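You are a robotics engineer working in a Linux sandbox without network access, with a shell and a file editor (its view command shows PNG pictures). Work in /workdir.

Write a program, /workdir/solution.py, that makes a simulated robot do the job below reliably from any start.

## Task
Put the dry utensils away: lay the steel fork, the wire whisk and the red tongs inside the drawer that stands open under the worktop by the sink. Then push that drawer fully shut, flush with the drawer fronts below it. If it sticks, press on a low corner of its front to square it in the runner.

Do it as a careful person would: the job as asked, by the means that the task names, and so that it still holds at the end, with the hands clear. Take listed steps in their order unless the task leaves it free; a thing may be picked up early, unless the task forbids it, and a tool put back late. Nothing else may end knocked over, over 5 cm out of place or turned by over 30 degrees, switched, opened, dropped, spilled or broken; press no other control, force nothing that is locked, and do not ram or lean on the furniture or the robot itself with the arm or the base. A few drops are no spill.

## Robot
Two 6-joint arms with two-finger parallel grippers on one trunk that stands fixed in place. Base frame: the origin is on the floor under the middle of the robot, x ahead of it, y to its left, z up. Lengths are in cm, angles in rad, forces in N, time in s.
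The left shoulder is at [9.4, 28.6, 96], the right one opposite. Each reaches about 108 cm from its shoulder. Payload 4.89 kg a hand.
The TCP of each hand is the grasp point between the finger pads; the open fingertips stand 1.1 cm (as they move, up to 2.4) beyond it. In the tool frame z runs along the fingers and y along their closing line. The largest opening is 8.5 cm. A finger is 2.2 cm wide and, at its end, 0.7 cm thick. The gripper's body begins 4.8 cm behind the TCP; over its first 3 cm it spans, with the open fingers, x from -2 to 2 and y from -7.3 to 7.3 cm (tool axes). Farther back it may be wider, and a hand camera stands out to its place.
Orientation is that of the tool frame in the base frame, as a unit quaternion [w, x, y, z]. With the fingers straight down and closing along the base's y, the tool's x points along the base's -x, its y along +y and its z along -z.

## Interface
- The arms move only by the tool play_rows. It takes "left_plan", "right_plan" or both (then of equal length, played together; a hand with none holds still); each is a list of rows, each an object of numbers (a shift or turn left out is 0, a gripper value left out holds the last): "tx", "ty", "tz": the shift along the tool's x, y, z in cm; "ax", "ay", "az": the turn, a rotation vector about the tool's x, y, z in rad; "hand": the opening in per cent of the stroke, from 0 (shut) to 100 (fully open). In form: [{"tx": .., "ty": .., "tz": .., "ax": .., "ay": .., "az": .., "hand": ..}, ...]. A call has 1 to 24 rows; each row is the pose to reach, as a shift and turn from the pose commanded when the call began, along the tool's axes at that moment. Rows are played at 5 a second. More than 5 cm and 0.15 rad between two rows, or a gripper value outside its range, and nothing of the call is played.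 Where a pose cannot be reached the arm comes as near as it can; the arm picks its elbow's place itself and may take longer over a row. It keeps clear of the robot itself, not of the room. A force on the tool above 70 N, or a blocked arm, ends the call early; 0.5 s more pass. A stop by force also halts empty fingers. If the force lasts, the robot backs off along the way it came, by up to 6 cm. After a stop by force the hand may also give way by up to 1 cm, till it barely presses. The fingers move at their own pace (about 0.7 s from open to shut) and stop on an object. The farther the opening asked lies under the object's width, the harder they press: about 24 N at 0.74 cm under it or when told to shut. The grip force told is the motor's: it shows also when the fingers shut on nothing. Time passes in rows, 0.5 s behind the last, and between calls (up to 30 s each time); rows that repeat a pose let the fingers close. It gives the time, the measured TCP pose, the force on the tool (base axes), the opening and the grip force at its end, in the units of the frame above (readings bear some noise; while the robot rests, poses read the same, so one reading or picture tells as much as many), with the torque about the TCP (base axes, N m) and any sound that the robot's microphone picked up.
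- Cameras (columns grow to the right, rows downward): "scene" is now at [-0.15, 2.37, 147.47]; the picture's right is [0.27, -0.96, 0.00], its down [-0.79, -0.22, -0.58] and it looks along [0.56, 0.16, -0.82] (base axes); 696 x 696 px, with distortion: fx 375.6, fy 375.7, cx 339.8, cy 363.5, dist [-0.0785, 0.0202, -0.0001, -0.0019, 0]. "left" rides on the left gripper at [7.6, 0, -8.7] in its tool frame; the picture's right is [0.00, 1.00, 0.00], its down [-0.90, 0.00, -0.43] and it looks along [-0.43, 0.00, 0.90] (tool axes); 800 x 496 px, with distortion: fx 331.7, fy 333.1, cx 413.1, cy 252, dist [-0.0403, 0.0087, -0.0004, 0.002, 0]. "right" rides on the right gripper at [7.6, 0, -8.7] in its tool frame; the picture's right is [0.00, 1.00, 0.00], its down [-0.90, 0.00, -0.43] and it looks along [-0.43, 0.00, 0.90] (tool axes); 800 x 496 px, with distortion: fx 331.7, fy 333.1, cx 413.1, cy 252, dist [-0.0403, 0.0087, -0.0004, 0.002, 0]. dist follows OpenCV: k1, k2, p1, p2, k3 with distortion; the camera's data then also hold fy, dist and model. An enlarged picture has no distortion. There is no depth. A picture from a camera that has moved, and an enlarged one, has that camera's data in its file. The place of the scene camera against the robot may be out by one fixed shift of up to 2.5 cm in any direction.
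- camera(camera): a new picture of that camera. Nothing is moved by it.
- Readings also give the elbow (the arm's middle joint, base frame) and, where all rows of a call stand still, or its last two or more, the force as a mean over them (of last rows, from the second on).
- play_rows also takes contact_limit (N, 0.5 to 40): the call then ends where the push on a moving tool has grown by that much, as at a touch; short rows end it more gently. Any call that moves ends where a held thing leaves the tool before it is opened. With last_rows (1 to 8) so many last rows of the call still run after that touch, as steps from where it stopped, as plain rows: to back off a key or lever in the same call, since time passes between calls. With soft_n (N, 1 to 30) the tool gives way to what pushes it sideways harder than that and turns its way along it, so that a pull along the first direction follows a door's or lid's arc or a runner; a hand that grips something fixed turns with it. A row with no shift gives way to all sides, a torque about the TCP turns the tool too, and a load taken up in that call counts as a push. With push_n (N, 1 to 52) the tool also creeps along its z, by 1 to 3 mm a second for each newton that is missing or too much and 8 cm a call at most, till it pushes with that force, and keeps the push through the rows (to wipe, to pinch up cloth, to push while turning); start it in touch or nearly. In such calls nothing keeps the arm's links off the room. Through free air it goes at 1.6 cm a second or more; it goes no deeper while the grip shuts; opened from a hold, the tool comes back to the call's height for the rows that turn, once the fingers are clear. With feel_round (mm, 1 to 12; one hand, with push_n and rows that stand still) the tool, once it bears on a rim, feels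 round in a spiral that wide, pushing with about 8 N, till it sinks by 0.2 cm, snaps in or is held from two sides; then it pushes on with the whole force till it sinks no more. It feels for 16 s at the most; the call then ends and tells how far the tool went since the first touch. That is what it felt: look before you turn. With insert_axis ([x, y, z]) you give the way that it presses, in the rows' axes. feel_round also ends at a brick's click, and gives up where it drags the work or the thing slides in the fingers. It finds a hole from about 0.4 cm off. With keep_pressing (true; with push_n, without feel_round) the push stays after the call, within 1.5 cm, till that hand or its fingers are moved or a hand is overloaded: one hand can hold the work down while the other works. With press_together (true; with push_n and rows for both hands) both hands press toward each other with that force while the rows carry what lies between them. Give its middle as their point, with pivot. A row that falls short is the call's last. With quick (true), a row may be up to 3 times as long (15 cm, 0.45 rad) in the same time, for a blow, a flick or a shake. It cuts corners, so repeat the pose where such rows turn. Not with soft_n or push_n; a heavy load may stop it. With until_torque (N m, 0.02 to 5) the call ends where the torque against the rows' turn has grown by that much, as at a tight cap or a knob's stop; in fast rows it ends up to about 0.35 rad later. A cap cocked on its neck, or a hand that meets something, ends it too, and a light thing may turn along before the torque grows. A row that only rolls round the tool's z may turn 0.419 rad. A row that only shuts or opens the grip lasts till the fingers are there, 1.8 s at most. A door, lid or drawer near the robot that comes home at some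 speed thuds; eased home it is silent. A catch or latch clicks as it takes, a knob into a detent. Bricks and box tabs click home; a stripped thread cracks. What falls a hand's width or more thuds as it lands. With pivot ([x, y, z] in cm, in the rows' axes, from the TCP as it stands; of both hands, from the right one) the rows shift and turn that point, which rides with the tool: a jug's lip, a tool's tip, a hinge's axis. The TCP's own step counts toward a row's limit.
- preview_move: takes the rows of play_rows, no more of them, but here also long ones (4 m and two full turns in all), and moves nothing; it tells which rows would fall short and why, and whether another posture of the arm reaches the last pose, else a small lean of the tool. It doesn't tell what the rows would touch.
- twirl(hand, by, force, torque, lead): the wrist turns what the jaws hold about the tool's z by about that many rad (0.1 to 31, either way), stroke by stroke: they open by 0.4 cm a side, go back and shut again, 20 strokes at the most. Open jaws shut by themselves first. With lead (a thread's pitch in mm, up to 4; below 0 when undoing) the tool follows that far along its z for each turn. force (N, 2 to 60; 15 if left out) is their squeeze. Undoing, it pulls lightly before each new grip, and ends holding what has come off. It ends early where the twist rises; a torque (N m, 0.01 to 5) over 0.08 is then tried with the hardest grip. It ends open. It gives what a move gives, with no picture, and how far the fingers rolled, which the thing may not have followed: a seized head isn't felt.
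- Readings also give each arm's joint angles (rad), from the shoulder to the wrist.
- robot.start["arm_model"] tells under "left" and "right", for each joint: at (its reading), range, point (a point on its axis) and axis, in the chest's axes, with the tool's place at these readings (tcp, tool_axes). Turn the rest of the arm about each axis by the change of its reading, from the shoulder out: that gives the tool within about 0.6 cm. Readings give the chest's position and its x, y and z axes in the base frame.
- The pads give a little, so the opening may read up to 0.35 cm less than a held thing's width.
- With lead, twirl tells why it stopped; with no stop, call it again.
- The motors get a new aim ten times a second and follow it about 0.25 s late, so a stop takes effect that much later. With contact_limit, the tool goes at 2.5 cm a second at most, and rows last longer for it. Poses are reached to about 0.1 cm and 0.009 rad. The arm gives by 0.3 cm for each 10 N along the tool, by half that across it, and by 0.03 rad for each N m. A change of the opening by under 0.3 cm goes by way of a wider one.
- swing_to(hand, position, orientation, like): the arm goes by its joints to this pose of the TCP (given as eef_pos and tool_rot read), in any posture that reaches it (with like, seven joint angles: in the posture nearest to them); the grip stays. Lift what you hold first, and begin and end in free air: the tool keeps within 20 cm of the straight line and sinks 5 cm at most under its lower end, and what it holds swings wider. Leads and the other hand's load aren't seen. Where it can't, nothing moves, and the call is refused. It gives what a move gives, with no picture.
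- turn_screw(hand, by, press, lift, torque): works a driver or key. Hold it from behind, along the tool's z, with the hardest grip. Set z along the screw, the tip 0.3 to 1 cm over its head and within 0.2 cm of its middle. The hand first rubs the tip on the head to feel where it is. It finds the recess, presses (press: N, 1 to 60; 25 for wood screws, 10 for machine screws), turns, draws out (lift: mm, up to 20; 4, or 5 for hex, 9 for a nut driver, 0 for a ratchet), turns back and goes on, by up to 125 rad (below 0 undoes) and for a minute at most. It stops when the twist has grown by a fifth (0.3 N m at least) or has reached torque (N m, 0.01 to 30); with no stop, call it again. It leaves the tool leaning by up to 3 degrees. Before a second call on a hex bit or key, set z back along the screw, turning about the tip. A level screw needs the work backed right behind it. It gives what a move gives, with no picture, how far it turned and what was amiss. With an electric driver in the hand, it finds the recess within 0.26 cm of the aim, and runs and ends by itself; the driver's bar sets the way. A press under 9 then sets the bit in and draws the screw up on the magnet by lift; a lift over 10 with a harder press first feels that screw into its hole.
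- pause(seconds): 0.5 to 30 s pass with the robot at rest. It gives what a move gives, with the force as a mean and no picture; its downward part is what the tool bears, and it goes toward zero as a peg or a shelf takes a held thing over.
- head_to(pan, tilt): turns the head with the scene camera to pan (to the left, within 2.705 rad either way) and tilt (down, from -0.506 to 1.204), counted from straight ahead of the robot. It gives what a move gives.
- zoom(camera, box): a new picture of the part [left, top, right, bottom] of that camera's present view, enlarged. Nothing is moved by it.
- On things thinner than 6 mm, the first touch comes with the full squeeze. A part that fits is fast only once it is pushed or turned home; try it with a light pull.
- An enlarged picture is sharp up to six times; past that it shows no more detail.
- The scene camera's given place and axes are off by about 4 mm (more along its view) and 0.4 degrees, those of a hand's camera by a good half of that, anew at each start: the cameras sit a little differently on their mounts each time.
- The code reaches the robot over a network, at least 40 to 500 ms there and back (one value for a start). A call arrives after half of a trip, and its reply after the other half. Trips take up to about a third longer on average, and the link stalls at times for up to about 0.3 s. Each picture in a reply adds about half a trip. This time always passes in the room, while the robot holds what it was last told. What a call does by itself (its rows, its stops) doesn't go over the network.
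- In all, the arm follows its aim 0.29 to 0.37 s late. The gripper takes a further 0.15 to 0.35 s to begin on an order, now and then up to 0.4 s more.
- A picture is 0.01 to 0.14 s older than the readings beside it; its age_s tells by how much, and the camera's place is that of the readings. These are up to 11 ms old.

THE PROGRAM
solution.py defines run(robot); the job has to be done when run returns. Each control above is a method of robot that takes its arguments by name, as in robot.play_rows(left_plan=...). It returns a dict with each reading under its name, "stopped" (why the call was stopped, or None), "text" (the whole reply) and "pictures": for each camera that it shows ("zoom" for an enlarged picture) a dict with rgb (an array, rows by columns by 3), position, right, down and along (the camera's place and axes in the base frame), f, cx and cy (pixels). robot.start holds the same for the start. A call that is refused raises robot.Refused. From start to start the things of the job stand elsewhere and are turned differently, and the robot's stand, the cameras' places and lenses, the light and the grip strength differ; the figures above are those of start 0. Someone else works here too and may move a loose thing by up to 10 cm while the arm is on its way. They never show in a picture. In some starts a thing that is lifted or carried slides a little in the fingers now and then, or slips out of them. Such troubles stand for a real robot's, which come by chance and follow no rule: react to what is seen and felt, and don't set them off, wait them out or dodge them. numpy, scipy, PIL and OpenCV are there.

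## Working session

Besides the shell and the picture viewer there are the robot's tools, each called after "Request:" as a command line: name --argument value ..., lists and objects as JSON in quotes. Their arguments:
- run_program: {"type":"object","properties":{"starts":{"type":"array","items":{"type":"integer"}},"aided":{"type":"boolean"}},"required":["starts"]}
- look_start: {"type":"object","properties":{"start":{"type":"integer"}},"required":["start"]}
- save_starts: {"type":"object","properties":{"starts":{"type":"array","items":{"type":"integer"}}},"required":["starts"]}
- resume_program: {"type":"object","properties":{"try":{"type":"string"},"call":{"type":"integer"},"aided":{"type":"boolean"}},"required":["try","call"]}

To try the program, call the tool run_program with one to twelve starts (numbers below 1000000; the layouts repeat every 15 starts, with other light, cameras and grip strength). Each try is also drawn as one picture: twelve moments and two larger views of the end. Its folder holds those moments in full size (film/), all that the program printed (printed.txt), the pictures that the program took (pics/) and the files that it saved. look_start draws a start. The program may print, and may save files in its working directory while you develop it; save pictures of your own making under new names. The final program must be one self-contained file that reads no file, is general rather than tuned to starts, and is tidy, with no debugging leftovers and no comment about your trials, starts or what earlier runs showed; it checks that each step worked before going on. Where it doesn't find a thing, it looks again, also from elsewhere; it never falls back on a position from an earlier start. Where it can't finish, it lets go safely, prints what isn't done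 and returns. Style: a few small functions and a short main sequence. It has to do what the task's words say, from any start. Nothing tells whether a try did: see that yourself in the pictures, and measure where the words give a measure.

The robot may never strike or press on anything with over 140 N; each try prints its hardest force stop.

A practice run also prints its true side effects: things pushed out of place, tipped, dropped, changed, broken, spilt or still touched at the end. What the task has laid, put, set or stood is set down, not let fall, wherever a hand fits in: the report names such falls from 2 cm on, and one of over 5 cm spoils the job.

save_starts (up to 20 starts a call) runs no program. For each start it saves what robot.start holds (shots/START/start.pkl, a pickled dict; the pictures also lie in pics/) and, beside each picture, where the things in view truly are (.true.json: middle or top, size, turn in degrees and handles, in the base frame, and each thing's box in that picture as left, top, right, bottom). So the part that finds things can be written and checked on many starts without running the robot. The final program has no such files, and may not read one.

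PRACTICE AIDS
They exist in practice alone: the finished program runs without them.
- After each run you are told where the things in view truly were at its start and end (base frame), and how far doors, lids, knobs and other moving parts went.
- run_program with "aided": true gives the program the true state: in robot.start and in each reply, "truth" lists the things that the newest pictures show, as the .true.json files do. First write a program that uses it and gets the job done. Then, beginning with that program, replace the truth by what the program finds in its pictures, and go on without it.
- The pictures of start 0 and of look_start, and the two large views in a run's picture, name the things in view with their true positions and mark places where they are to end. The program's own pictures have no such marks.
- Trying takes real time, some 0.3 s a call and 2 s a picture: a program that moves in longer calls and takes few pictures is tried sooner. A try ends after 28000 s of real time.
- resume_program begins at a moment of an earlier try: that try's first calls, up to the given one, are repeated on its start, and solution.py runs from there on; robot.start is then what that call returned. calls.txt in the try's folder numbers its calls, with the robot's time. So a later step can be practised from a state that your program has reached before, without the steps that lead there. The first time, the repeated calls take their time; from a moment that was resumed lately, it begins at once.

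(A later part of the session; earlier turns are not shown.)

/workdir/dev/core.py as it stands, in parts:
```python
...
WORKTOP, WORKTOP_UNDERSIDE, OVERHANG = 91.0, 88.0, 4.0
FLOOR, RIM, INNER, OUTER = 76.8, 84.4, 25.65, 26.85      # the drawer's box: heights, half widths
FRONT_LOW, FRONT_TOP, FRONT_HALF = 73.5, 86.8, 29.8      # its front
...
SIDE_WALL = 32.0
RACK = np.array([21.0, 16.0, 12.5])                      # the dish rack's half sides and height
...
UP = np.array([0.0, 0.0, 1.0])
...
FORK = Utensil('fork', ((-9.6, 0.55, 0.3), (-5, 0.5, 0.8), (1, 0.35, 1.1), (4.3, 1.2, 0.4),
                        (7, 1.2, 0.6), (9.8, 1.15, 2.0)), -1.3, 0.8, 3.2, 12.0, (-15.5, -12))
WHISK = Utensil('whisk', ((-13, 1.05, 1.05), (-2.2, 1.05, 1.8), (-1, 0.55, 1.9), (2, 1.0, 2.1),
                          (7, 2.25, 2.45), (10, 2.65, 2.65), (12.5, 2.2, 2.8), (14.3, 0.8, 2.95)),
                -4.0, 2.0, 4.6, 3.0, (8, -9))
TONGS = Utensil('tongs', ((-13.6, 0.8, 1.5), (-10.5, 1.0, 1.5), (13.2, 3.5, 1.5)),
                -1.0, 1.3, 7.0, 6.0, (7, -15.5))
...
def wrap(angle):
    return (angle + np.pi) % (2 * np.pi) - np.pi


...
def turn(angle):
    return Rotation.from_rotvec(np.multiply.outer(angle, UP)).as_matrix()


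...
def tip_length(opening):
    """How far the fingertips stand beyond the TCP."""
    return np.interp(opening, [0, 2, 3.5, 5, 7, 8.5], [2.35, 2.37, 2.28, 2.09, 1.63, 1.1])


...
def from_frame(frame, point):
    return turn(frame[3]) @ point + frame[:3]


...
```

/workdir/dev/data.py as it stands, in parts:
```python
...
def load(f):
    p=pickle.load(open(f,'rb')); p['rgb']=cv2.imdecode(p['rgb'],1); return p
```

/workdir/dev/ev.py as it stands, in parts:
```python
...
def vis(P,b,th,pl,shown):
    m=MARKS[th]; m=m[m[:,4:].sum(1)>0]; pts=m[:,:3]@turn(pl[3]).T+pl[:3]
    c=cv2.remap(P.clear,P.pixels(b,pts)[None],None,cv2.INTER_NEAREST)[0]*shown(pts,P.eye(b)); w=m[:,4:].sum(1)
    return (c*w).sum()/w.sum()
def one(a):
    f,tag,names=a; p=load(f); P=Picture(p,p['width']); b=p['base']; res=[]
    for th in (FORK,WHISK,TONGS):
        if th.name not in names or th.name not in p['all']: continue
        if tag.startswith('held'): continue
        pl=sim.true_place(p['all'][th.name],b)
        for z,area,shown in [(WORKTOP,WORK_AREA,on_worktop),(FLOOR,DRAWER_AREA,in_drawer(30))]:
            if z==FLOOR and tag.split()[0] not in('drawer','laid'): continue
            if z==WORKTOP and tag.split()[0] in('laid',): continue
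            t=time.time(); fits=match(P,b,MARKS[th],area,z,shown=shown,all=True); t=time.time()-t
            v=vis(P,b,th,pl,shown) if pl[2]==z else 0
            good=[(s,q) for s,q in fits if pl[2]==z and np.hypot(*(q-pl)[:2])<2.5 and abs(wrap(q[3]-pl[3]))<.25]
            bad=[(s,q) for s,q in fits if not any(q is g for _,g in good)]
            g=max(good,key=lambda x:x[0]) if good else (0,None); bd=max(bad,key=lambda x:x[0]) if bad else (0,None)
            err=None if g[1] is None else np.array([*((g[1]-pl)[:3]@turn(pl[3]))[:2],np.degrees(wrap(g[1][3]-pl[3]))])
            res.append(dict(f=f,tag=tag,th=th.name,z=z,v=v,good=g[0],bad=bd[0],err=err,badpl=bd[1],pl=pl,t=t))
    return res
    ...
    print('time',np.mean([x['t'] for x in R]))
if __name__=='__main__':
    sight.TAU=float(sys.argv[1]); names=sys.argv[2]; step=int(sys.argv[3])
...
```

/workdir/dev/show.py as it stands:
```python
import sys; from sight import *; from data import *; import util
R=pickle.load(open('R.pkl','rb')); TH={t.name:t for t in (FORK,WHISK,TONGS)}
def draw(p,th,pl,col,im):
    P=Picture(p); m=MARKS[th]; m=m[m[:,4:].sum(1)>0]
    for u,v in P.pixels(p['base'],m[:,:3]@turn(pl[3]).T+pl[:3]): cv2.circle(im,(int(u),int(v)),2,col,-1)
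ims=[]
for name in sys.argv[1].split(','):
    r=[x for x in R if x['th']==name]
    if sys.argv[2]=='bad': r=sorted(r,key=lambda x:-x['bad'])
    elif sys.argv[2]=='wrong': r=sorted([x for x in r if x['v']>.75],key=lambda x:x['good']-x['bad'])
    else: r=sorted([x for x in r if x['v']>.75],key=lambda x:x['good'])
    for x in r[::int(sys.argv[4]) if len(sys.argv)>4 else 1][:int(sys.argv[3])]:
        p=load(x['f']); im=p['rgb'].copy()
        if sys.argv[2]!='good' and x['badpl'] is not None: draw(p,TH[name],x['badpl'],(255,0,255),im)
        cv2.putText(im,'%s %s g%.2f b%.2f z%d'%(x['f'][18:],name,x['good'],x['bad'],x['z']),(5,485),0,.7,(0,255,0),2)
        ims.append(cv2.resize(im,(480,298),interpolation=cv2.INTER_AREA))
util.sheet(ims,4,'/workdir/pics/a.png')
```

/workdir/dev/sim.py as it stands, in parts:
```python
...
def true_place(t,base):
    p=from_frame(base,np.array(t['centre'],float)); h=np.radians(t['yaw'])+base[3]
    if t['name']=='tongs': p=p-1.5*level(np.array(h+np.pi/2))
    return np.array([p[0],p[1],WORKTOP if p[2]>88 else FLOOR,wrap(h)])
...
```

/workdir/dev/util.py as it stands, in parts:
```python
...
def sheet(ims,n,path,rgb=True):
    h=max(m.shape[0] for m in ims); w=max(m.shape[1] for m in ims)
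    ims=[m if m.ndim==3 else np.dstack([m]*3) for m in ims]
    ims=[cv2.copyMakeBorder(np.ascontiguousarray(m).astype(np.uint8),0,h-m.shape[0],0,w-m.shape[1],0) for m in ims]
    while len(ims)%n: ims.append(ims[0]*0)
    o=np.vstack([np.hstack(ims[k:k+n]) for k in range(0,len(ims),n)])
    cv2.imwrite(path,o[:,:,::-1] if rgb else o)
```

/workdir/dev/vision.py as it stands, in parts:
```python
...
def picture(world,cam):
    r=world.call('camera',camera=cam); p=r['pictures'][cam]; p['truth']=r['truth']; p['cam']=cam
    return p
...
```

View /workdir/pics/a.png

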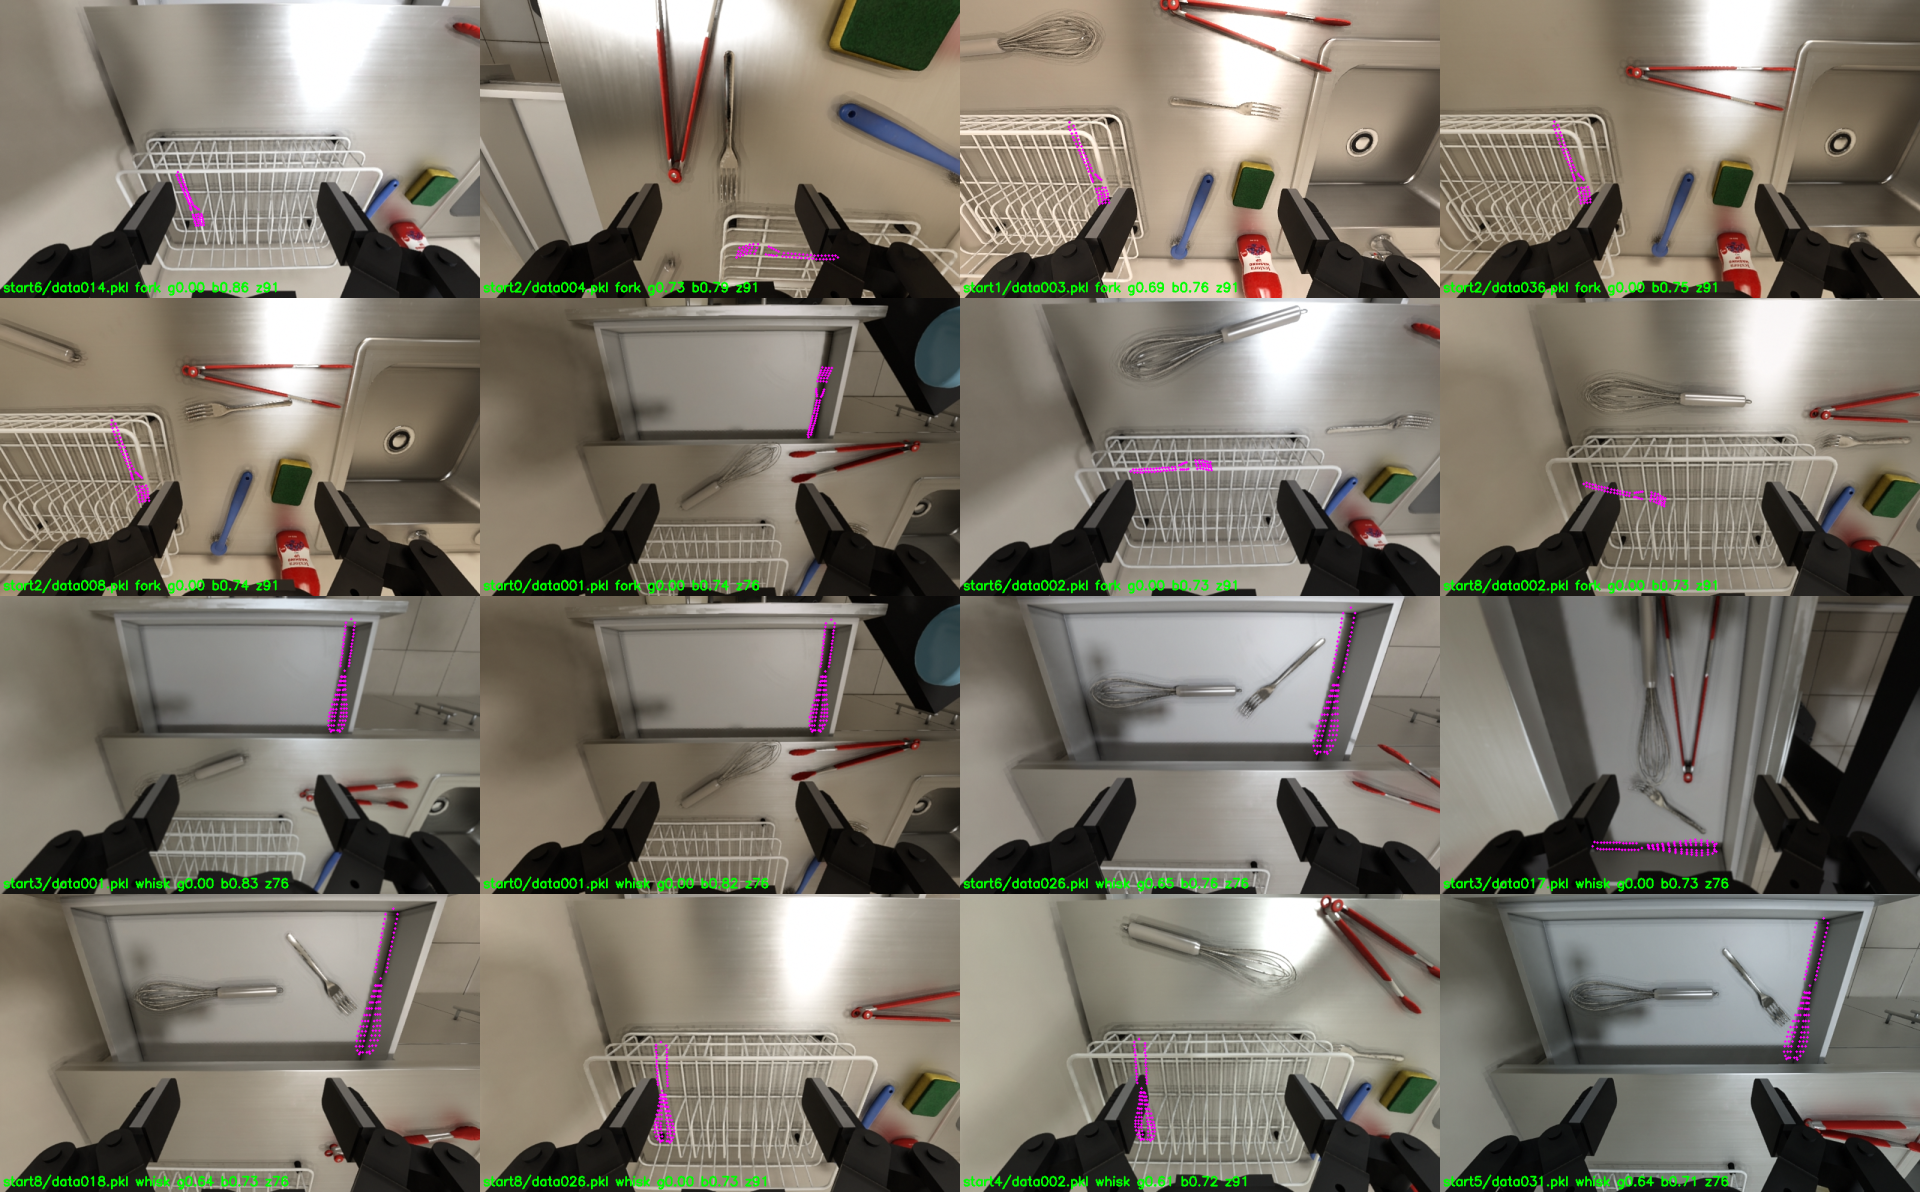

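```bash
cd /workdir/dev; cat > sight.py <<'E'
from core import *
from numpy.lib.stride_tricks import sliding_window_view
from scipy.ndimage import maximum_filter
TAU=0.035
EDGE, BUSY, RED = np.eye(3)

# ---------------------------------------------------------------- seeing

def strokes(lines, weight, spacing=0.7):
    """Marks [x, y, z, direction, weights for edge, busy and red] along polylines."""
    marks = []
    for line in map(np.array, lines):
        for a, b in zip(line, line[1:]):
            count = max(round(np.linalg.norm(b - a) / spacing), 1)
            marks += [[*(a + (b - a) * (k + 0.5) / count), np.arctan2(*(b - a)[1::-1])] for k in range(count)]
    return np.hstack([marks, np.tile(weight / len(marks), (len(marks), 1))])


def mirrored(*lines):
    return [np.multiply(line, [1, side, 1]) for line in lines for side in (1, -1)]


class Picture:
    def __init__(self, data, opening=None, base=None):
        self.data = data
        self.eye = from_frame(base, data['position'])
        self.axes = turn(base[3]) @ np.column_stack([data[name] for name in ('right', 'down', 'along')])
        rgb = data['rgb'].astype(np.float32) + 8
        self.grey = cv2.cvtColor(data['rgb'], cv2.COLOR_RGB2GRAY)
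        tint = np.log(rgb) - np.log(rgb.mean(-1, keepdims=True))
        tint -= np.median(tint[::8, ::8], (0, 1))
        self.red = np.clip((tint[..., 0] - tint[..., 1:].max(-1) - 0.5) / 0.4, 0, 1)
        self.colourful = cv2.GaussianBlur(np.ptp(tint, axis=-1), (0, 0), 1.5) > 0.6
        self.clear = np.ones(self.grey.shape, np.float32)
        if opening is not None:
            self.clear[int(0.9 * len(rgb)):] = 0
            for hull in hand_outline(opening):
                self.hide(self.lens(hull))

    def hide(self, pixels):
        cv2.fillConvexPoly(self.clear, cv2.convexHull(pixels.astype(np.int32)), 0)

    def lens(self, seen):
        """Pixels for points in the camera's frame."""
        data = self.data
        x, y = np.clip(np.moveaxis(seen[..., :2] / np.maximum(seen[..., 2:], 0.1), -1, 0), -2, 2)
        k1, k2, p1, p2, k3 = data.get('dist', np.zeros(5))
        r2 = x * x + y * y
        radial = 1 + r2 * (k1 + r2 * (k2 + r2 * k3))
        return np.stack([data['cx'] + data['f'] * (x * radial + 2 * p1 * x * y + p2 * (r2 + 2 * x * x)),
                         data['cy'] + data.get('fy', data['f']) * (y * radial + 2 * p2 * x * y + p1 * (r2 + 2 * y * y))], -1).astype(np.float32)

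    def pixels(self, points):
        return self.lens((points - self.eye) @ self.axes)


class Layer:
    """What a picture shows on and just above a level surface."""
    def __init__(self, picture, z, shown=None, slender=False):
        self.picture, self.z, self.shown = picture, z, shown
        self.scale = picture.data['f'] / (1.15 * (picture.eye[2] - z))
        shade = np.log(picture.grey.astype(np.float32) + 8)
        self.clear = picture.clear
        if slender:
            shade -= np.log(cv2.medianBlur(picture.grey, 2 * int(2.7 * self.scale) + 1).astype(np.float32) + 8)
        down, across = np.gradient(cv2.GaussianBlur(shade, (0, 0), 0.7))
        self.layers = np.dstack([across**2, across * down, down**2, picture.red])
        self.blurred = {}

    def flattened(self, grid, heights, cell):
        """For each height, maps over the grid: edge direction (two), busy, red, and what is in view."""
        cell=round(cell,3)
        if cell not in self.blurred: self.blurred[cell] = cv2.GaussianBlur(self.layers, (0, 0), max(0.4 * cell * self.scale, 0.7))
        layers = self.blurred[cell]
        maps = []
        for height in heights:
            points = grid + UP * (self.z + height)
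            pixels = self.picture.pixels(points)
            uu, uv, vv, red = cv2.split(cv2.remap(layers, pixels, None, cv2.INTER_LINEAR))
            clear = cv2.remap(self.clear, pixels, None, cv2.INTER_NEAREST)
            if self.shown is not None:
                clear *= self.shown(points, self.picture.eye)
            by_y, by_x = np.gradient(pixels, axis=(0, 1))
            u, v = np.moveaxis(by_x + 1j * by_y, -1, 0)
            direction = -(uu * u * u + 2 * uv * u * v + vv * v * v)
            total = uu * abs(u)**2 + 2 * uv * (u * v.conj()).real + vv * abs(v)**2
            busy = (uu + vv) / (uu + vv + TAU**2)
            edge = direction / (total + 1e-9) * busy
            maps.append(np.stack([edge.real, edge.imag, busy, red, np.ones_like(red)]) * clear)
        return np.array(maps, np.float32)


CAM_AT = np.array([7.6, 0, -8.7]); CAM_AXES = np.array([[0, 1, 0], [-0.90, 0, -0.43], [-0.43, 0, 0.90]]).T
def hand_outline(opening):
    gap, tip = opening / 2, tip_length(opening)
    parts = [[(x, side * y, z) for x in (-1.4, 1.4) for y, z in part] for side in (-1, 1) for part in (
        [(gap - 0.25, tip + 0.3), (gap + 1.1, tip + 0.3), (gap - 0.25, tip - 4.2), (gap + 1.7, tip - 4.2)],
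        [(gap - 0.3, tip - 3.6), (gap + 2.6, tip - 3.6), (7.6, -6.2), (1.2, -7)])]
    return [(np.array(part) - CAM_AT) @ CAM_AXES for part in parts]


def scores(layer, marks, xs, ys, headings, least=0.8):
    """How well the marks fit the picture for each heading, y and x of their origin."""
    cell = xs[1] - xs[0]
    reach = int(np.linalg.norm(marks[:, :2], axis=1).max() / cell) + 2
    x, y = np.meshgrid(*(v[0] + cell * np.arange(-reach, len(v) + reach) for v in (xs, ys)))
    heights, level = np.unique(np.round(marks[:, 2] / 0.4) * 0.4, return_inverse=True)
    maps = layer.flattened(np.dstack([x, y, np.zeros_like(x)]), heights, cell)
    windows = sliding_window_view(maps, (len(ys), len(xs)), axis=(2, 3))
    result = []
    for heading in headings:
        column, row, _ = np.round(marks[:, :3] @ turn(heading).T / cell).astype(int).T + reach
        angle = 2 * (marks[:, 3] + heading)
        weights = np.float32([marks[:, 4] * np.cos(angle), marks[:, 4] * np.sin(angle), marks[:, 5], marks[:, 6], np.abs(marks[:, 4:]).sum(1)])
        sums = np.einsum('ck,kcyx->cyx', weights, windows[level, :, row, column])
        result.append(sums[:4].sum(0) / np.maximum(sums[4] / weights[4].sum(), least))
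    return np.array(result)


def match(layer, marks, area, headings=(-np.pi, np.pi), cell=0.5, least=0.8, keep=6, all=False):
    """The score and place of the best fit of the marks within the area [x0, x1, y0, y1]."""
    step = 1.5 * cell / np.linalg.norm(marks[:, :2], axis=1).max()
    xs, ys, angles = np.arange(*area[:2], cell), np.arange(*area[2:], cell), np.arange(*headings, 1.5 * step)
    coarse = scores(layer, marks, xs, ys, angles, least)
    peaks = np.argwhere(coarse == maximum_filter(coarse, 5))
    fits = []
    for h, row, column in peaks[np.argsort(-coarse[tuple(peaks.T)])[:keep]]:
        near = np.linspace(-2, 2, 13)
        x, y, angle = xs[column] + cell * near, ys[row] + cell * near, angles[h] + step * near[::2] * 0.75
        fine = scores(layer, marks, x, y, angle, least)
        h, row, column = np.unravel_index(fine.argmax(), fine.shape)
        fits.append((fine.max(), np.array([x[column], y[row], layer.z, wrap(angle[h])])))
    return fits if all else max(fits, key=lambda fit: fit[0])


def along(thing, xs, across=1.0, beside=0.0):
    """A line that follows the utensil's outline, or a share of it, at these xs."""
    x, half, height = np.transpose(thing.profile)
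    return np.column_stack([xs, across * np.interp(xs, x, half) + beside, np.interp(xs, x, height)])

def crossing(points, eye, z):
    return points + (eye - points) * (z - points[..., 2:]) / (eye[2] - points[..., 2:])

def on_worktop(rack):
    def shown(points, eye):
        ok = (points[..., 0] < SIDE_WALL)
        for z in np.linspace(0, RACK[2] + .5, 4):
            p = (crossing(points, eye, WORKTOP + z) - rack[:3]) @ turn(rack[3])
            ok &= (np.abs(p[..., :2]) > RACK[:2] + 0.5).any(-1)
        return ok & (crossing(points, eye, WORKTOP)[..., 1] > 0.3)
    return shown

def in_drawer(out):
    def shown(points, eye):
        return ((crossing(points, eye, WORKTOP)[..., 1] < 0) & (np.abs(crossing(points, eye, RIM)[..., 0]) < INNER) & (np.abs(points[..., 0]) < INNER)
                & (crossing(points, eye, FRONT_TOP)[..., 1] > OVERHANG - out + 1.8) & (points[..., 1] > OVERHANG - out + 3))
    return shown
WORK_AREA=(-52, 26, 0, 40); DRAWER_AREA=(-24, 24, -22, 4)
RACK_AT=np.array([8.1,36.4,91,0])
from marks import *
E
cat > marks.py <<'E'
from sight import strokes,mirrored,along,EDGE,BUSY,RED,FORK,WHISK,TONGS,np
MARKS = {
 FORK: np.vstack([
    strokes(mirrored(along(FORK, [-9.2, -5, 1.4], 0.8)), 0.35 * EDGE),
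    strokes(mirrored(along(FORK, [1.8, 4.0])), 0.25 * EDGE, spacing=0.5),
    strokes(mirrored(along(FORK, [5.4, 7, 9.4]), along(FORK, [5.4, 7, 9.4], 0.33)), 0.3 * EDGE),
    strokes([[(-9.6, -0.3, 0.3), (-9.6, 0.3, 0.3)]], 0.1 * EDGE),
    strokes(mirrored(along(FORK, [-9, 1, 4.3, 9], beside=1.3)), -0.4 * BUSY, spacing=1.0),
    strokes(mirrored([(-12, 0.4, 0.3), (-10.2, 0.4, 0.3)], [(10.6, 0.7, 2), (12.4, 0.7, 2)]), -0.3 * BUSY),
    strokes(mirrored(along(FORK, [-9, 9], 0.5)), -0.5 * RED, spacing=1.5)]),
 WHISK: np.vstack([
    strokes(mirrored(along(WHISK, [-12.6, -2.6])), 0.3 * EDGE),
    strokes(mirrored(*(along(WHISK, [-1, 2, 7, 10, 12.5, 14.0], share) for share in (0.3, 0.6, 0.9))), 0.6 * EDGE, spacing=1.2),
    strokes([[(x, -0.5, z), (x, 0.5, z)] for x, z in ((-13, 1.2), (-1.9, 2.2))], 0.1 * EDGE),
    strokes(mirrored(along(WHISK, [-12.6, -2.2, -1, 2, 7, 10, 12.5], beside=1.6)), -0.4 * BUSY, spacing=1.2),
    strokes(mirrored([(-15.5, 1, 1), (-13.5, 1, 1)], [(14, 2.4, 2.8), (15.5, 2.4, 2.8)], [(15, 0.7, 2.8), (16, 0.7, 2.8)]), -0.2 * BUSY),
    strokes(mirrored(along(WHISK, [-12, -1, 12], 0.8)), -0.8 * RED, spacing=1.5)]),
 TONGS: np.vstack([
    strokes(mirrored([(-10.3, 0.82, 1.5), (3.5, 2.33, 1.5)]), 0.55 * RED),
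    strokes(mirrored([(8.4, 2.85, 1.5), (13, 3.3, 1.5)]), 0.35 * RED),
    strokes(mirrored([(-14, 0.2, 1.9), (-12.2, 0.2, 1.9)]), 0.1 * RED),
    strokes(mirrored([(4.4, 2.43, 1.5), (7.4, 2.75, 1.5)], [(13.9, 3.4, 1.5), (15.4, 3.55, 1.5)]), -0.3 * RED),
    strokes(mirrored([(-10, 2.6, 1.5), (12, 5.0, 1.5)], [(2, 0.5, 1.5), (12, 1.3, 1.5)]), -0.4 * RED, spacing=1.2)]),
}
E
python - <<'E'
s=open('ev.py').read()
s=s.replace("P.pixels(b,pts)","P.pixels(pts)").replace("P.eye(b)","P.eye").replace("P=Picture(p,p['width'])","P=Picture(p,p['width'],p['base'])")
s=s.replace("on_worktop)","on_worktop(RACK_AT))").replace("match(P,b,MARKS[th],area,z,shown=shown,all=True)","match(Layer(P,z,shown,True),MARKS[th],area,all=True)")
open('ev.py','w').write(s)
s=open('show.py').read()
s=s.replace("Picture(p)","Picture(p,None,p['base'])").replace("P.pixels(p['base'],","P.pixels(")
open('show.py','w').write(s)
E
export OMP_NUM_THREADS=1 OPENBLAS_NUM_THREADS=1; time python ev.py 0.035 fork,whisk,tongs 4; python show.py fork,whisk bad 8 2
```

```text
fork ('drawer', 76.8) 10 12 good [0.53 0.57 0.65] bad [0.71 0.75 0.8 ] wrong 7 errmax [0.47 0.54 0.64] mean [-0.26 -0.09  0.22]
fork ('drawer', 91.0) 0 12 good [0. 0. 0.] bad [0.4  0.51 0.53] wrong 0 errmax [0 0 0] mean [0. 0. 0.]
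fork ('hover13', 91.0) 4 16 good [0.58 0.6  0.68] bad [0.44 0.54 0.55] wrong 0 errmax [0.21 0.54 1.36] mean [0.02 0.12 0.09]
fork ('hover5', 91.0) 2 13 good [0.83 0.83 0.83] bad [0.44 0.53 0.57] wrong 0 errmax [0.66 0.24 1.41] mean [ 0.3   0.19 -0.7 ]
fork ('laid', 76.8) 6 8 good [0.   0.   0.35] bad [0.56 0.75 0.81] wrong 3 errmax [0.11 0.56 0.14] mean [-0.02  0.13  0.14]
fork ('survey', 91.0) 10 27 good [0.   0.   0.63] bad [0.47 0.51 0.58] wrong 3 errmax [0.61 0.4  2.95] mean [-0.2   0.05 -0.05]
whisk ('drawer', 76.8) 10 12 good [0.   0.35 0.43] bad [0.5  0.54 0.6 ] wrong 8 errmax [1.05 1.28 3.41] mean [-0.38 -0.17  2.49]
whisk ('drawer', 91.0) 1 12 good [0.5 0.5 0.5] bad [0.24 0.32 0.39] wrong 0 errmax [0.19 0.08 2.16] mean [-0.19 -0.08  2.16]
whisk ('hover13', 91.0) 3 16 good [0.53 0.54 0.56] bad [0.34 0.42 0.48] wrong 0 errmax [0.36 0.63 1.23] mean [-0.23 -0.31 -0.35]
whisk ('hover5', 91.0) 1 13 good [0.67 0.67 0.67] bad [0.3  0.44 0.46] wrong 0 errmax [0.32 0.   1.79] mean [-0.32  0.    1.79]
whisk ('laid', 76.8) 5 8 good [0.   0.19 0.51] bad [0.43 0.59 0.64] wrong 2 errmax [0.34 0.79 3.77] mean [-0.17  0.04 -1.37]
whisk ('survey', 91.0) 8 27 good [0.47 0.51 0.64] bad [0.34 0.41 0.43] wrong 0 errmax [0.66 0.46 1.64] mean [-0.1  -0.07  0.44]
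tongs ('drawer', 76.8) 1 12 good [0.68 0.68 0.68] bad [0.   0.   0.44] wrong 0 errmax [0.2  0.14 0.37] mean [-0.2  -0.14 -0.37]
tongs ('drawer', 91.0) 1 12 good [1.01 1.01 1.01] bad [0.38 0.45 0.46] wrong 0 errmax [0.21 0.01 1.23] mean [-0.21  0.01 -1.23]
tongs ('hover13', 91.0) 11 16 good [0.67 0.74 0.85] bad [0.45 0.54 0.56] wrong 0 errmax [1.16 0.21 1.44] mean [-0.38 -0.   -0.19]
tongs ('hover5', 91.0) 3 13 good [0.84 0.85 0.87] bad [0.44 0.51 0.53] wrong 0 errmax [0.35 0.17 0.33] mean [-0.19  0.   -0.14]
tongs ('laid', 76.8) 3 8 good [0.74 0.75 0.8 ] bad [0.   0.49 0.51] wrong 0 errmax [0.73 0.7  0.37] mean [-0.51  0.35 -0.37]
tongs ('survey', 91.0) 12 27 good [0.63 0.67 0.77] bad [0.42 0.47 0.5 ] wrong 0 errmax [0.78 0.48 1.24] mean [-0.37  0.01 -0.11]
time 0.7026441449468787
real	1m37.630s
user	2m59.453s
sys	0m11.161s
```

View /workdir/pics/a.png

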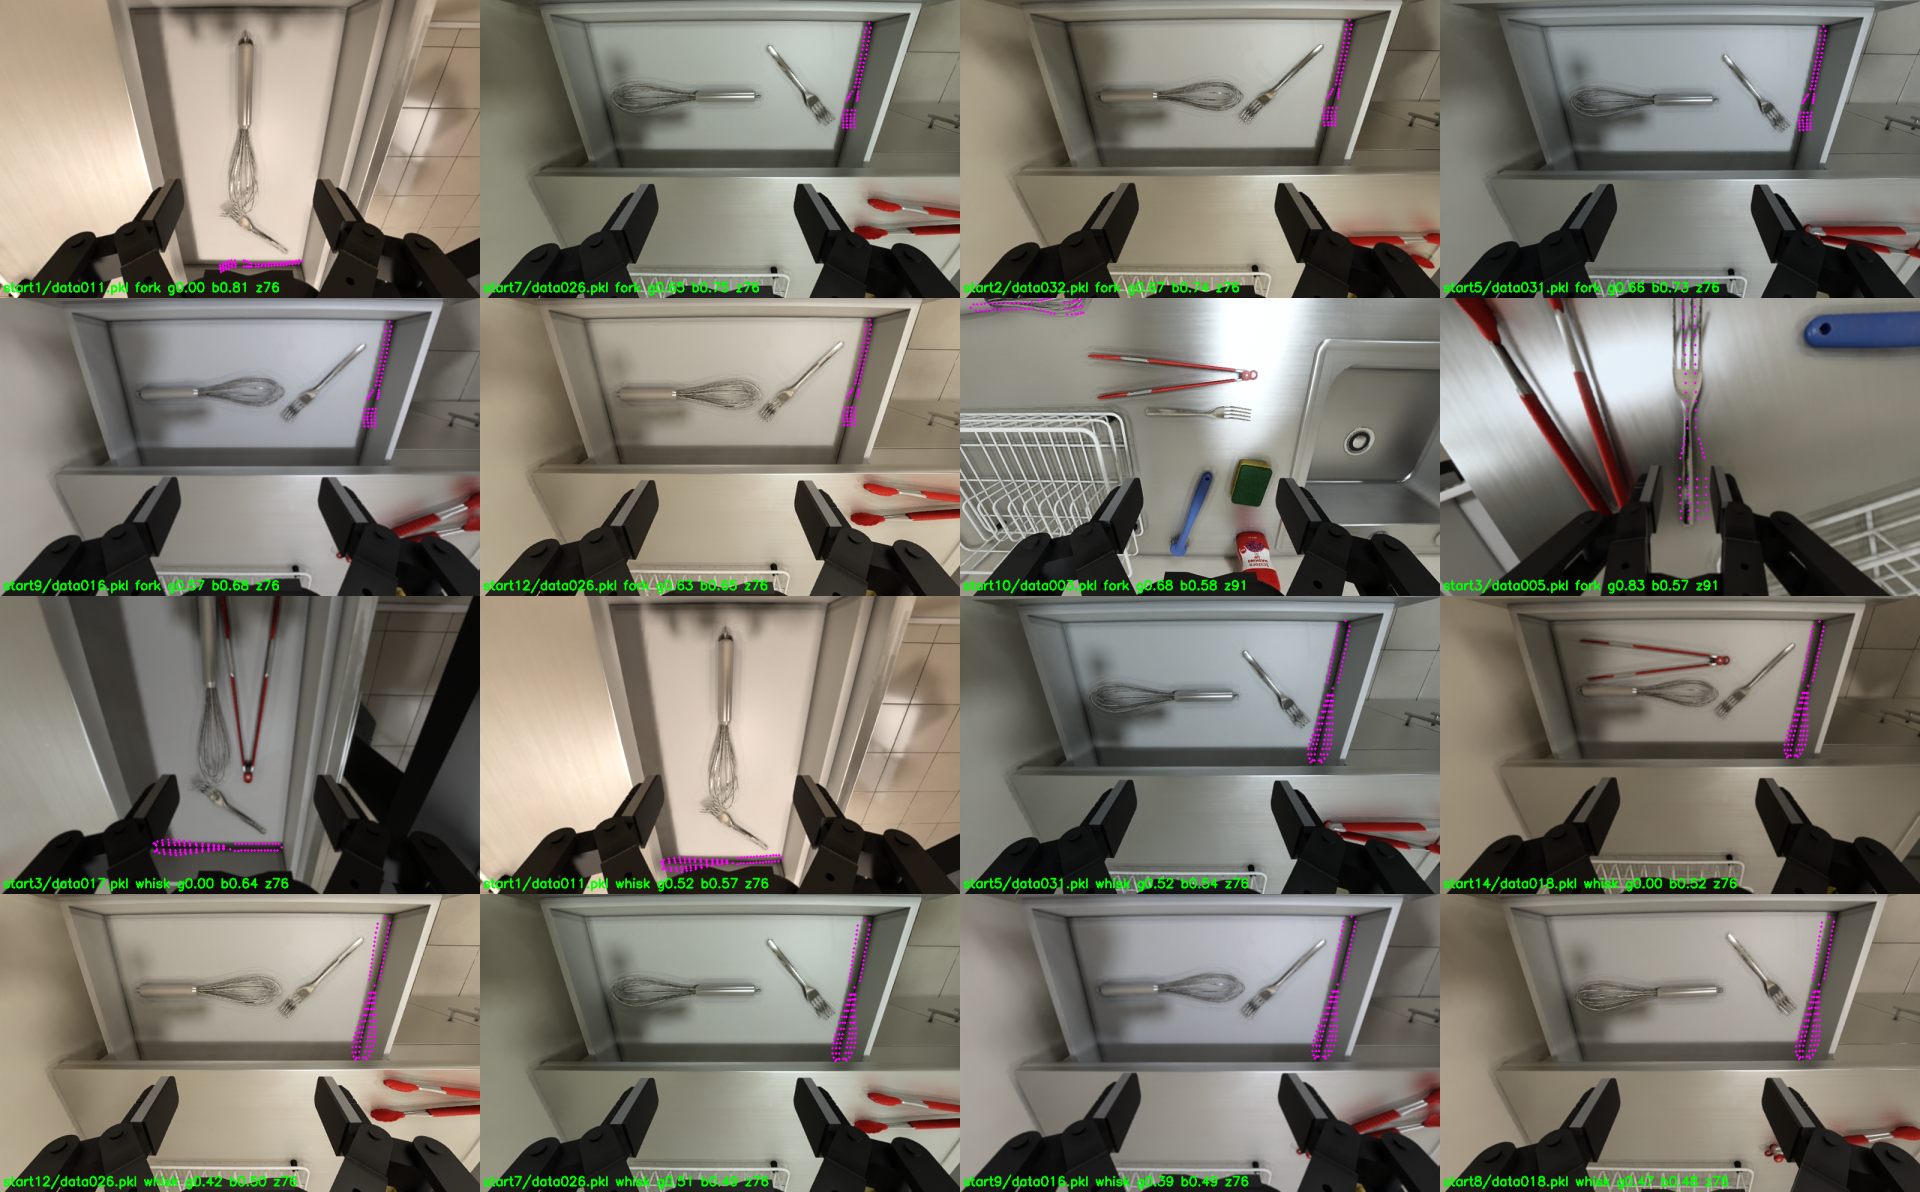

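```bash
cd /workdir/dev; python - <<'E'
s=open('sight.py').read()
s=s.replace("def strokes(lines, weight, spacing=0.7):","def strokes(lines, weight, spacing=0.7):")
s=s.replace("(np.abs(points[..., 0]) < INNER)","(np.abs(crossing(points, eye, FLOOR)[..., 0]) < INNER - 1)")
s=s.replace("(points[..., 1] > OVERHANG - out + 3))","(crossing(points, eye, FLOOR)[..., 1] > OVERHANG - out + 4))")
s=s.replace("np.abs(marks[:, 4:]).sum(1)])","np.maximum(marks[:, 4:], 0).sum(1)])")
s=s.replace("result.append(sums[:4].sum(0) / np.maximum(sums[4] / weights[4].sum(), least))","result.append(sums[:4].sum(0) / np.maximum(sums[4] / weights[4].sum(), least))")
open('sight.py','w').write(s)
E
cat > learn.py <<'E'
import sys,time; import sight; from sight import *; from data import *; import util, sim, ev
from multiprocessing import Pool
from scipy.optimize import minimize
def tilt(m,a):
    m=m.copy(); m[:,3]=np.sign(m[:,1])*np.radians(a); return m
M=mirrored; A=along
G={FORK:dict(
 handle=strokes(M(A(FORK,[-9,-5,1.2],.8)),EDGE),
 flare_diag=tilt(strokes(M(A(FORK,[1.8,4.0])),EDGE,.5),45),
 flare_along=tilt(strokes(M(A(FORK,[1.8,4.0])),EDGE,.5),0),
 tines_out=strokes(M(A(FORK,[5,7,9.4])),EDGE),
 tines_in=strokes(M(A(FORK,[5.4,7,9.4],.33)),EDGE),
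 end_cross=strokes([[(-9.6,-.3,.3),(-9.6,.3,.3)]],EDGE,.3),
 bowl_cross=strokes([[(x,-.4,.4),(x,.4,.4)] for x in (3.8,4.3,4.8)],EDGE,.4),
 tip_cross=strokes([[(10.1,-1,2),(10.1,1,2)]],EDGE,.5),
 side_handle_busy=strokes(M(A(FORK,[-9,1],beside=1.1)),BUSY,1),
 side_handle_edge=strokes(M(A(FORK,[-9,1],beside=1.1)),EDGE,1),
 side_head_busy=strokes(M(A(FORK,[4.3,9],beside=1.2)),BUSY,1),
 side_head_edge=strokes(M(A(FORK,[4.3,9],beside=1.2)),EDGE,1),
 past_end_edge=strokes(M([(-12,.4,.3),(-10.2,.4,.3)]),EDGE),
 past_end_busy=strokes(M([(-12,.4,.3),(-10.4,.4,.3)]),BUSY),
 past_tip_edge=strokes(M([(10.6,.7,2),(12.4,.7,2)]),EDGE),
 past_tip_busy=strokes(M([(10.6,.7,2),(12.4,.7,2)]),BUSY),
 red=strokes(M(A(FORK,[-9,9],.5)),RED,1.5)),
 WHISK:dict(
 handle=strokes(M(A(WHISK,[-12.4,-2.8])),EDGE),
 handle_mid=strokes(M(A(WHISK,[-12.4,-2.8],.3)),EDGE,1.2),
 neck=strokes(M(A(WHISK,[-1,2,4],.5)),EDGE),
 cone_diag=tilt(strokes(M(A(WHISK,[1,2,7],.6),A(WHISK,[1,2,7],1.)),EDGE,1),45),
 balloon_out=strokes(M(A(WHISK,[5,7,10,12],.85)),EDGE),
 balloon_in=strokes(M(A(WHISK,[5,7,10,12],.3)),EDGE),
 balloon_busy=strokes(M(A(WHISK,[7,10,13.5],.3),A(WHISK,[7,10,13.5],.75)),BUSY,1),
 tip_diag=tilt(strokes(M(A(WHISK,[11.5,12.5,14.2],.9),A(WHISK,[11.5,12.5,13.8],.5)),EDGE,.7),-45),
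 tip_cross=strokes([[(14.2,-.6,2.9),(14.2,.6,2.9)]],EDGE,.4),
 end_cross=strokes([[(-13.1,-.6,1.2),(-13.1,.6,1.2)]],EDGE,.4),
 ferrule_cross=strokes([[(-2,-.4,2.2),(-2,.4,2.2)]],EDGE,.4),
 side_handle_busy=strokes(M(A(WHISK,[-12.4,-2.8],beside=1.3)),BUSY,1.2),
 side_neck_busy=strokes(M(A(WHISK,[-1,2,4],beside=1.1)),BUSY,1),
 side_head_busy=strokes(M(A(WHISK,[5,7,10,12.5],beside=1.5)),BUSY,1.2),
 past_end_edge=strokes(M([(-15.5,1,1),(-13.5,1,1)]),EDGE),
 past_tip_edge=strokes(M([(14,2.4,2.8),(16,2.4,2.8)],[(15,.7,2.8),(16.5,.7,2.8)]),EDGE),
 red=strokes(M(A(WHISK,[-12,-1,12],.8)),RED,1.5))}
def combine(th,w): return np.vstack([g*np.r_[1,1,1,1,k,k,k] for g,k in zip(G[th].values(),w) if abs(k)>1e-3])
def feats(L,th,pl,cell):
    allm=np.vstack(list(G[th].values())); gi=np.concatenate([[k]*len(g) for k,g in enumerate(G[th].values())])
    pts=allm[:,:3]@turn(pl[3]).T+[pl[0],pl[1],0]
    grid=np.zeros((2,2*len(pts),3)); grid[:]=np.repeat(pts,2,0); grid[1,:,1]+=.05; grid[:,1::2,0]+=.05
    # finite differences by hand
    P=L.picture; pts=pts+UP*L.z; px=P.pixels(pts); bx=(P.pixels(pts+[.3,0,0])-px); by=(P.pixels(pts+[0,.3,0])-px)
    c=round(cell,3)
    if c not in L.blurred: L.blurred[c]=cv2.GaussianBlur(L.layers,(0,0),max(.4*cell*L.scale,.7))
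    uu,uv,vv,red=cv2.remap(L.blurred[c],px[None],None,cv2.INTER_LINEAR)[0].T
    clear=cv2.remap(L.clear,px[None],None,cv2.INTER_NEAREST)[0]*L.shown(pts,P.eye)
    u,v=(bx+1j*by).T; d=-(uu*u*u+2*uv*u*v+vv*v*v); tot=uu*abs(u)**2+2*uv*(u*v.conj()).real+vv*abs(v)**2
    busy=(uu+vv)/(uu+vv+sight.TAU**2); e=(d/(tot+1e-9)*busy*np.exp(-2j*(allm[:,3]+pl[3]))).real
    val=(allm[:,4]*e+allm[:,5]*busy+allm[:,6]*red)*clear
    return np.bincount(gi,val)
def one(a):
    f,tag,W=a; p=load(f); b=p['base']; P=Picture(p,p['width'],b); res=[]
    for z,area,shown in [(WORKTOP,WORK_AREA,on_worktop(RACK_AT)),(FLOOR,DRAWER_AREA,in_drawer(30))]:
        if (z==FLOOR)!=(tag.split()[0] in('drawer','laid')): continue
        L=Layer(P,z,shown,True)
        for th in W:
            if th.name not in p['all']: continue
            pl=sim.true_place(p['all'][th.name],b); m=W[th]
            v=ev.vis(P,b,th,pl,shown) if pl[2]==z else 0
            if v>.9:
                s,q=match(L,m,(pl[0]-.25,pl[0]+.3,pl[1]-.25,pl[1]+.3),(pl[3]-.01,pl[3]),keep=1,least=1)
                if np.hypot(*(q-pl)[:2])>1: q=pl
                res.append((th.name,1,f,tag,q,feats(L,th,q,1/6),feats(L,th,q+np.r_[np.random.uniform(-.25,.25,2),0,np.random.uniform(-.03,.03)],.5)))
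            for s,q in match(L,m,area,all=True,least=1,keep=5):
                if pl[2]==z and np.hypot(*(q-pl)[:2])<2.5 and abs(wrap(q[3]-pl[3]))<.25: continue
                res.append((th.name,0,f,tag,q,feats(L,th,q,1/6),feats(L,th,q,.5)))
    return res
def fit(R,th,lam=.002):
    r=[x for x in R if x[0]==th.name]; X=np.array([x[5] for x in r]+[x[6] for x in r]); y=np.array([x[1] for x in r]*2)*2-1
    sw=np.where(y>0,1/(y>0).sum(),3/(y<0).sum())
    def f(w): return (sw*np.maximum(0,1-y*(X@w[:-1]+w[-1]))**2).sum()+lam*(w[:-1]**2).sum()
    w=minimize(f,np.zeros(X.shape[1]+1)).x[:-1]; w/=np.median(X[:len(r)][y[:len(r)]>0]@w)
    for k,(n,v) in enumerate(zip(G[th],w)): print('  %-17s %6.2f  pos %.2f neg %.2f'%(n,v,X[y>0,k].mean(),X[y<0,k].mean()))
    n=len(r)
    for s,yy in ((X[:n]@w,y[:n]),(X[n:]@w,y[n:])): print(th.name,(yy>0).sum(),(yy<0).sum(),'pos',np.percentile(s[yy>0],[0,2,10,50]).round(2),'neg',np.percentile(s[yy<0],[50,90,99,100]).round(2))
    return w
if __name__=='__main__':
    sight.TAU=float(sys.argv[1]); W={th:MARKS[th] for th in G}; R=[]
    jobs=[(f,t) for f,t in ev.idx if t.split()[0] not in('scene','held')]
    for rnd in range(3):
        with Pool(2) as pool: R+=sum(pool.map(one,[(f,t,W) for f,t in jobs[rnd::3]]),[])
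        sys.stdout=open('/dev/null','w') if rnd<2 else sys.__stdout__
        ws={th:fit(R,th) for th in G}; W={th:combine(th,ws[th]) for th in G}
    pickle.dump((R,ws),open('L.pkl','wb'))
E
export OMP_NUM_THREADS=1 OPENBLAS_NUM_THREADS=1; time python learn.py 0.035
```

```text
  handle              0.50  pos 0.73 neg 0.33
  flare_diag          0.57  pos 0.47 neg 0.12
  flare_along        -0.01  pos 0.51 neg 0.15
  tines_out           0.09  pos 0.53 neg 0.16
  tines_in            0.36  pos 0.58 neg 0.17
  end_cross           0.07  pos 0.15 neg 0.02
  bowl_cross          0.18  pos 0.12 neg 0.05
  tip_cross           0.20  pos 0.06 neg 0.07
  side_handle_busy   -0.51  pos 0.19 neg 0.25
  side_handle_edge    0.60  pos 0.16 neg 0.17
  side_head_busy     -0.09  pos 0.16 neg 0.33
  side_head_edge      0.07  pos 0.12 neg 0.08
  past_end_edge      -0.16  pos -0.01 neg -0.08
  past_end_busy      -0.02  pos 0.06 neg 0.18
  past_tip_edge      -0.13  pos 0.01 neg -0.05
  past_tip_busy      -0.03  pos 0.09 neg 0.21
  red                -0.35  pos 0.00 neg 0.03
fork 127 1546 pos [0.18 0.42 0.66 1.  ] neg [0.29 0.47 0.6  0.69]
fork 127 1546 pos [0.04 0.42 0.61 0.95] neg [0.29 0.46 0.59 0.74]
  handle              0.30  pos 0.62 neg 0.24
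  handle_mid          0.18  pos 0.62 neg 0.25
  neck                0.18  pos 0.70 neg 0.39
  cone_diag           0.34  pos 0.25 neg 0.07
  balloon_out         0.30  pos 0.62 neg 0.24
  balloon_in          0.06  pos 0.51 neg 0.24
  balloon_busy        0.10  pos 0.74 neg 0.40
  tip_diag            0.37  pos 0.45 neg 0.17
  tip_cross           0.06  pos 0.25 neg 0.21
  end_cross           0.09  pos 0.20 neg 0.06
  ferrule_cross       0.11  pos 0.28 neg -0.06
  side_handle_busy   -0.08  pos 0.20 neg 0.12
  side_neck_busy     -0.11  pos 0.24 neg 0.19
  side_head_busy     -0.11  pos 0.12 neg 0.15
  past_end_edge      -0.10  pos 0.03 neg -0.01
  past_tip_edge      -0.08  pos -0.03 neg -0.01
  red                -0.10  pos 0.00 neg 0.03
whisk 91 1475 pos [0.72 0.76 0.82 1.  ] neg [0.36 0.52 0.61 0.71]
whisk 91 1475 pos [0.71 0.76 0.81 0.97] neg [0.37 0.52 0.61 0.67]
real	5m55.571s
user	9m30.247s
sys	1m42.288s
```

```bash
cd /workdir/dev; cat > show2.py <<'E'
from learn import *
R,ws=pickle.load(open('L.pkl','rb')); th={'fork':FORK,'whisk':WHISK}[sys.argv[1]]; w=ws[th]
r=[x for x in R if x[0]==th.name]
pos=sorted([x for x in r if x[1]],key=lambda x:x[5]@w)[:18]; neg=sorted([x for x in r if not x[1]],key=lambda x:-x[5]@w)[:12]
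ims=[]
for x in pos+neg:
    p=load(x[2]); P=Picture(p,None,p['base']); pl=x[4]
    X,Y=np.meshgrid(np.arange(-15,16,.06),np.arange(-4.5,4.5,.06)); pts=np.dstack([X,Y,X*0+(0.8 if th is FORK else 2)])@turn(pl[3]).T+pl[:3]
    im=cv2.remap(p['rgb'],P.pixels(pts),None,cv2.INTER_LINEAR)
    cv2.putText(im,'%s %s %d %.2f'%(x[2][18:-4],x[3],x[1],x[5]@w),(3,14),0,.5,(0,255,0),1); ims.append(im)
util.sheet(ims,3,'/workdir/pics/a.png')
E
python show2.py fork
```

```text
(no output)
```

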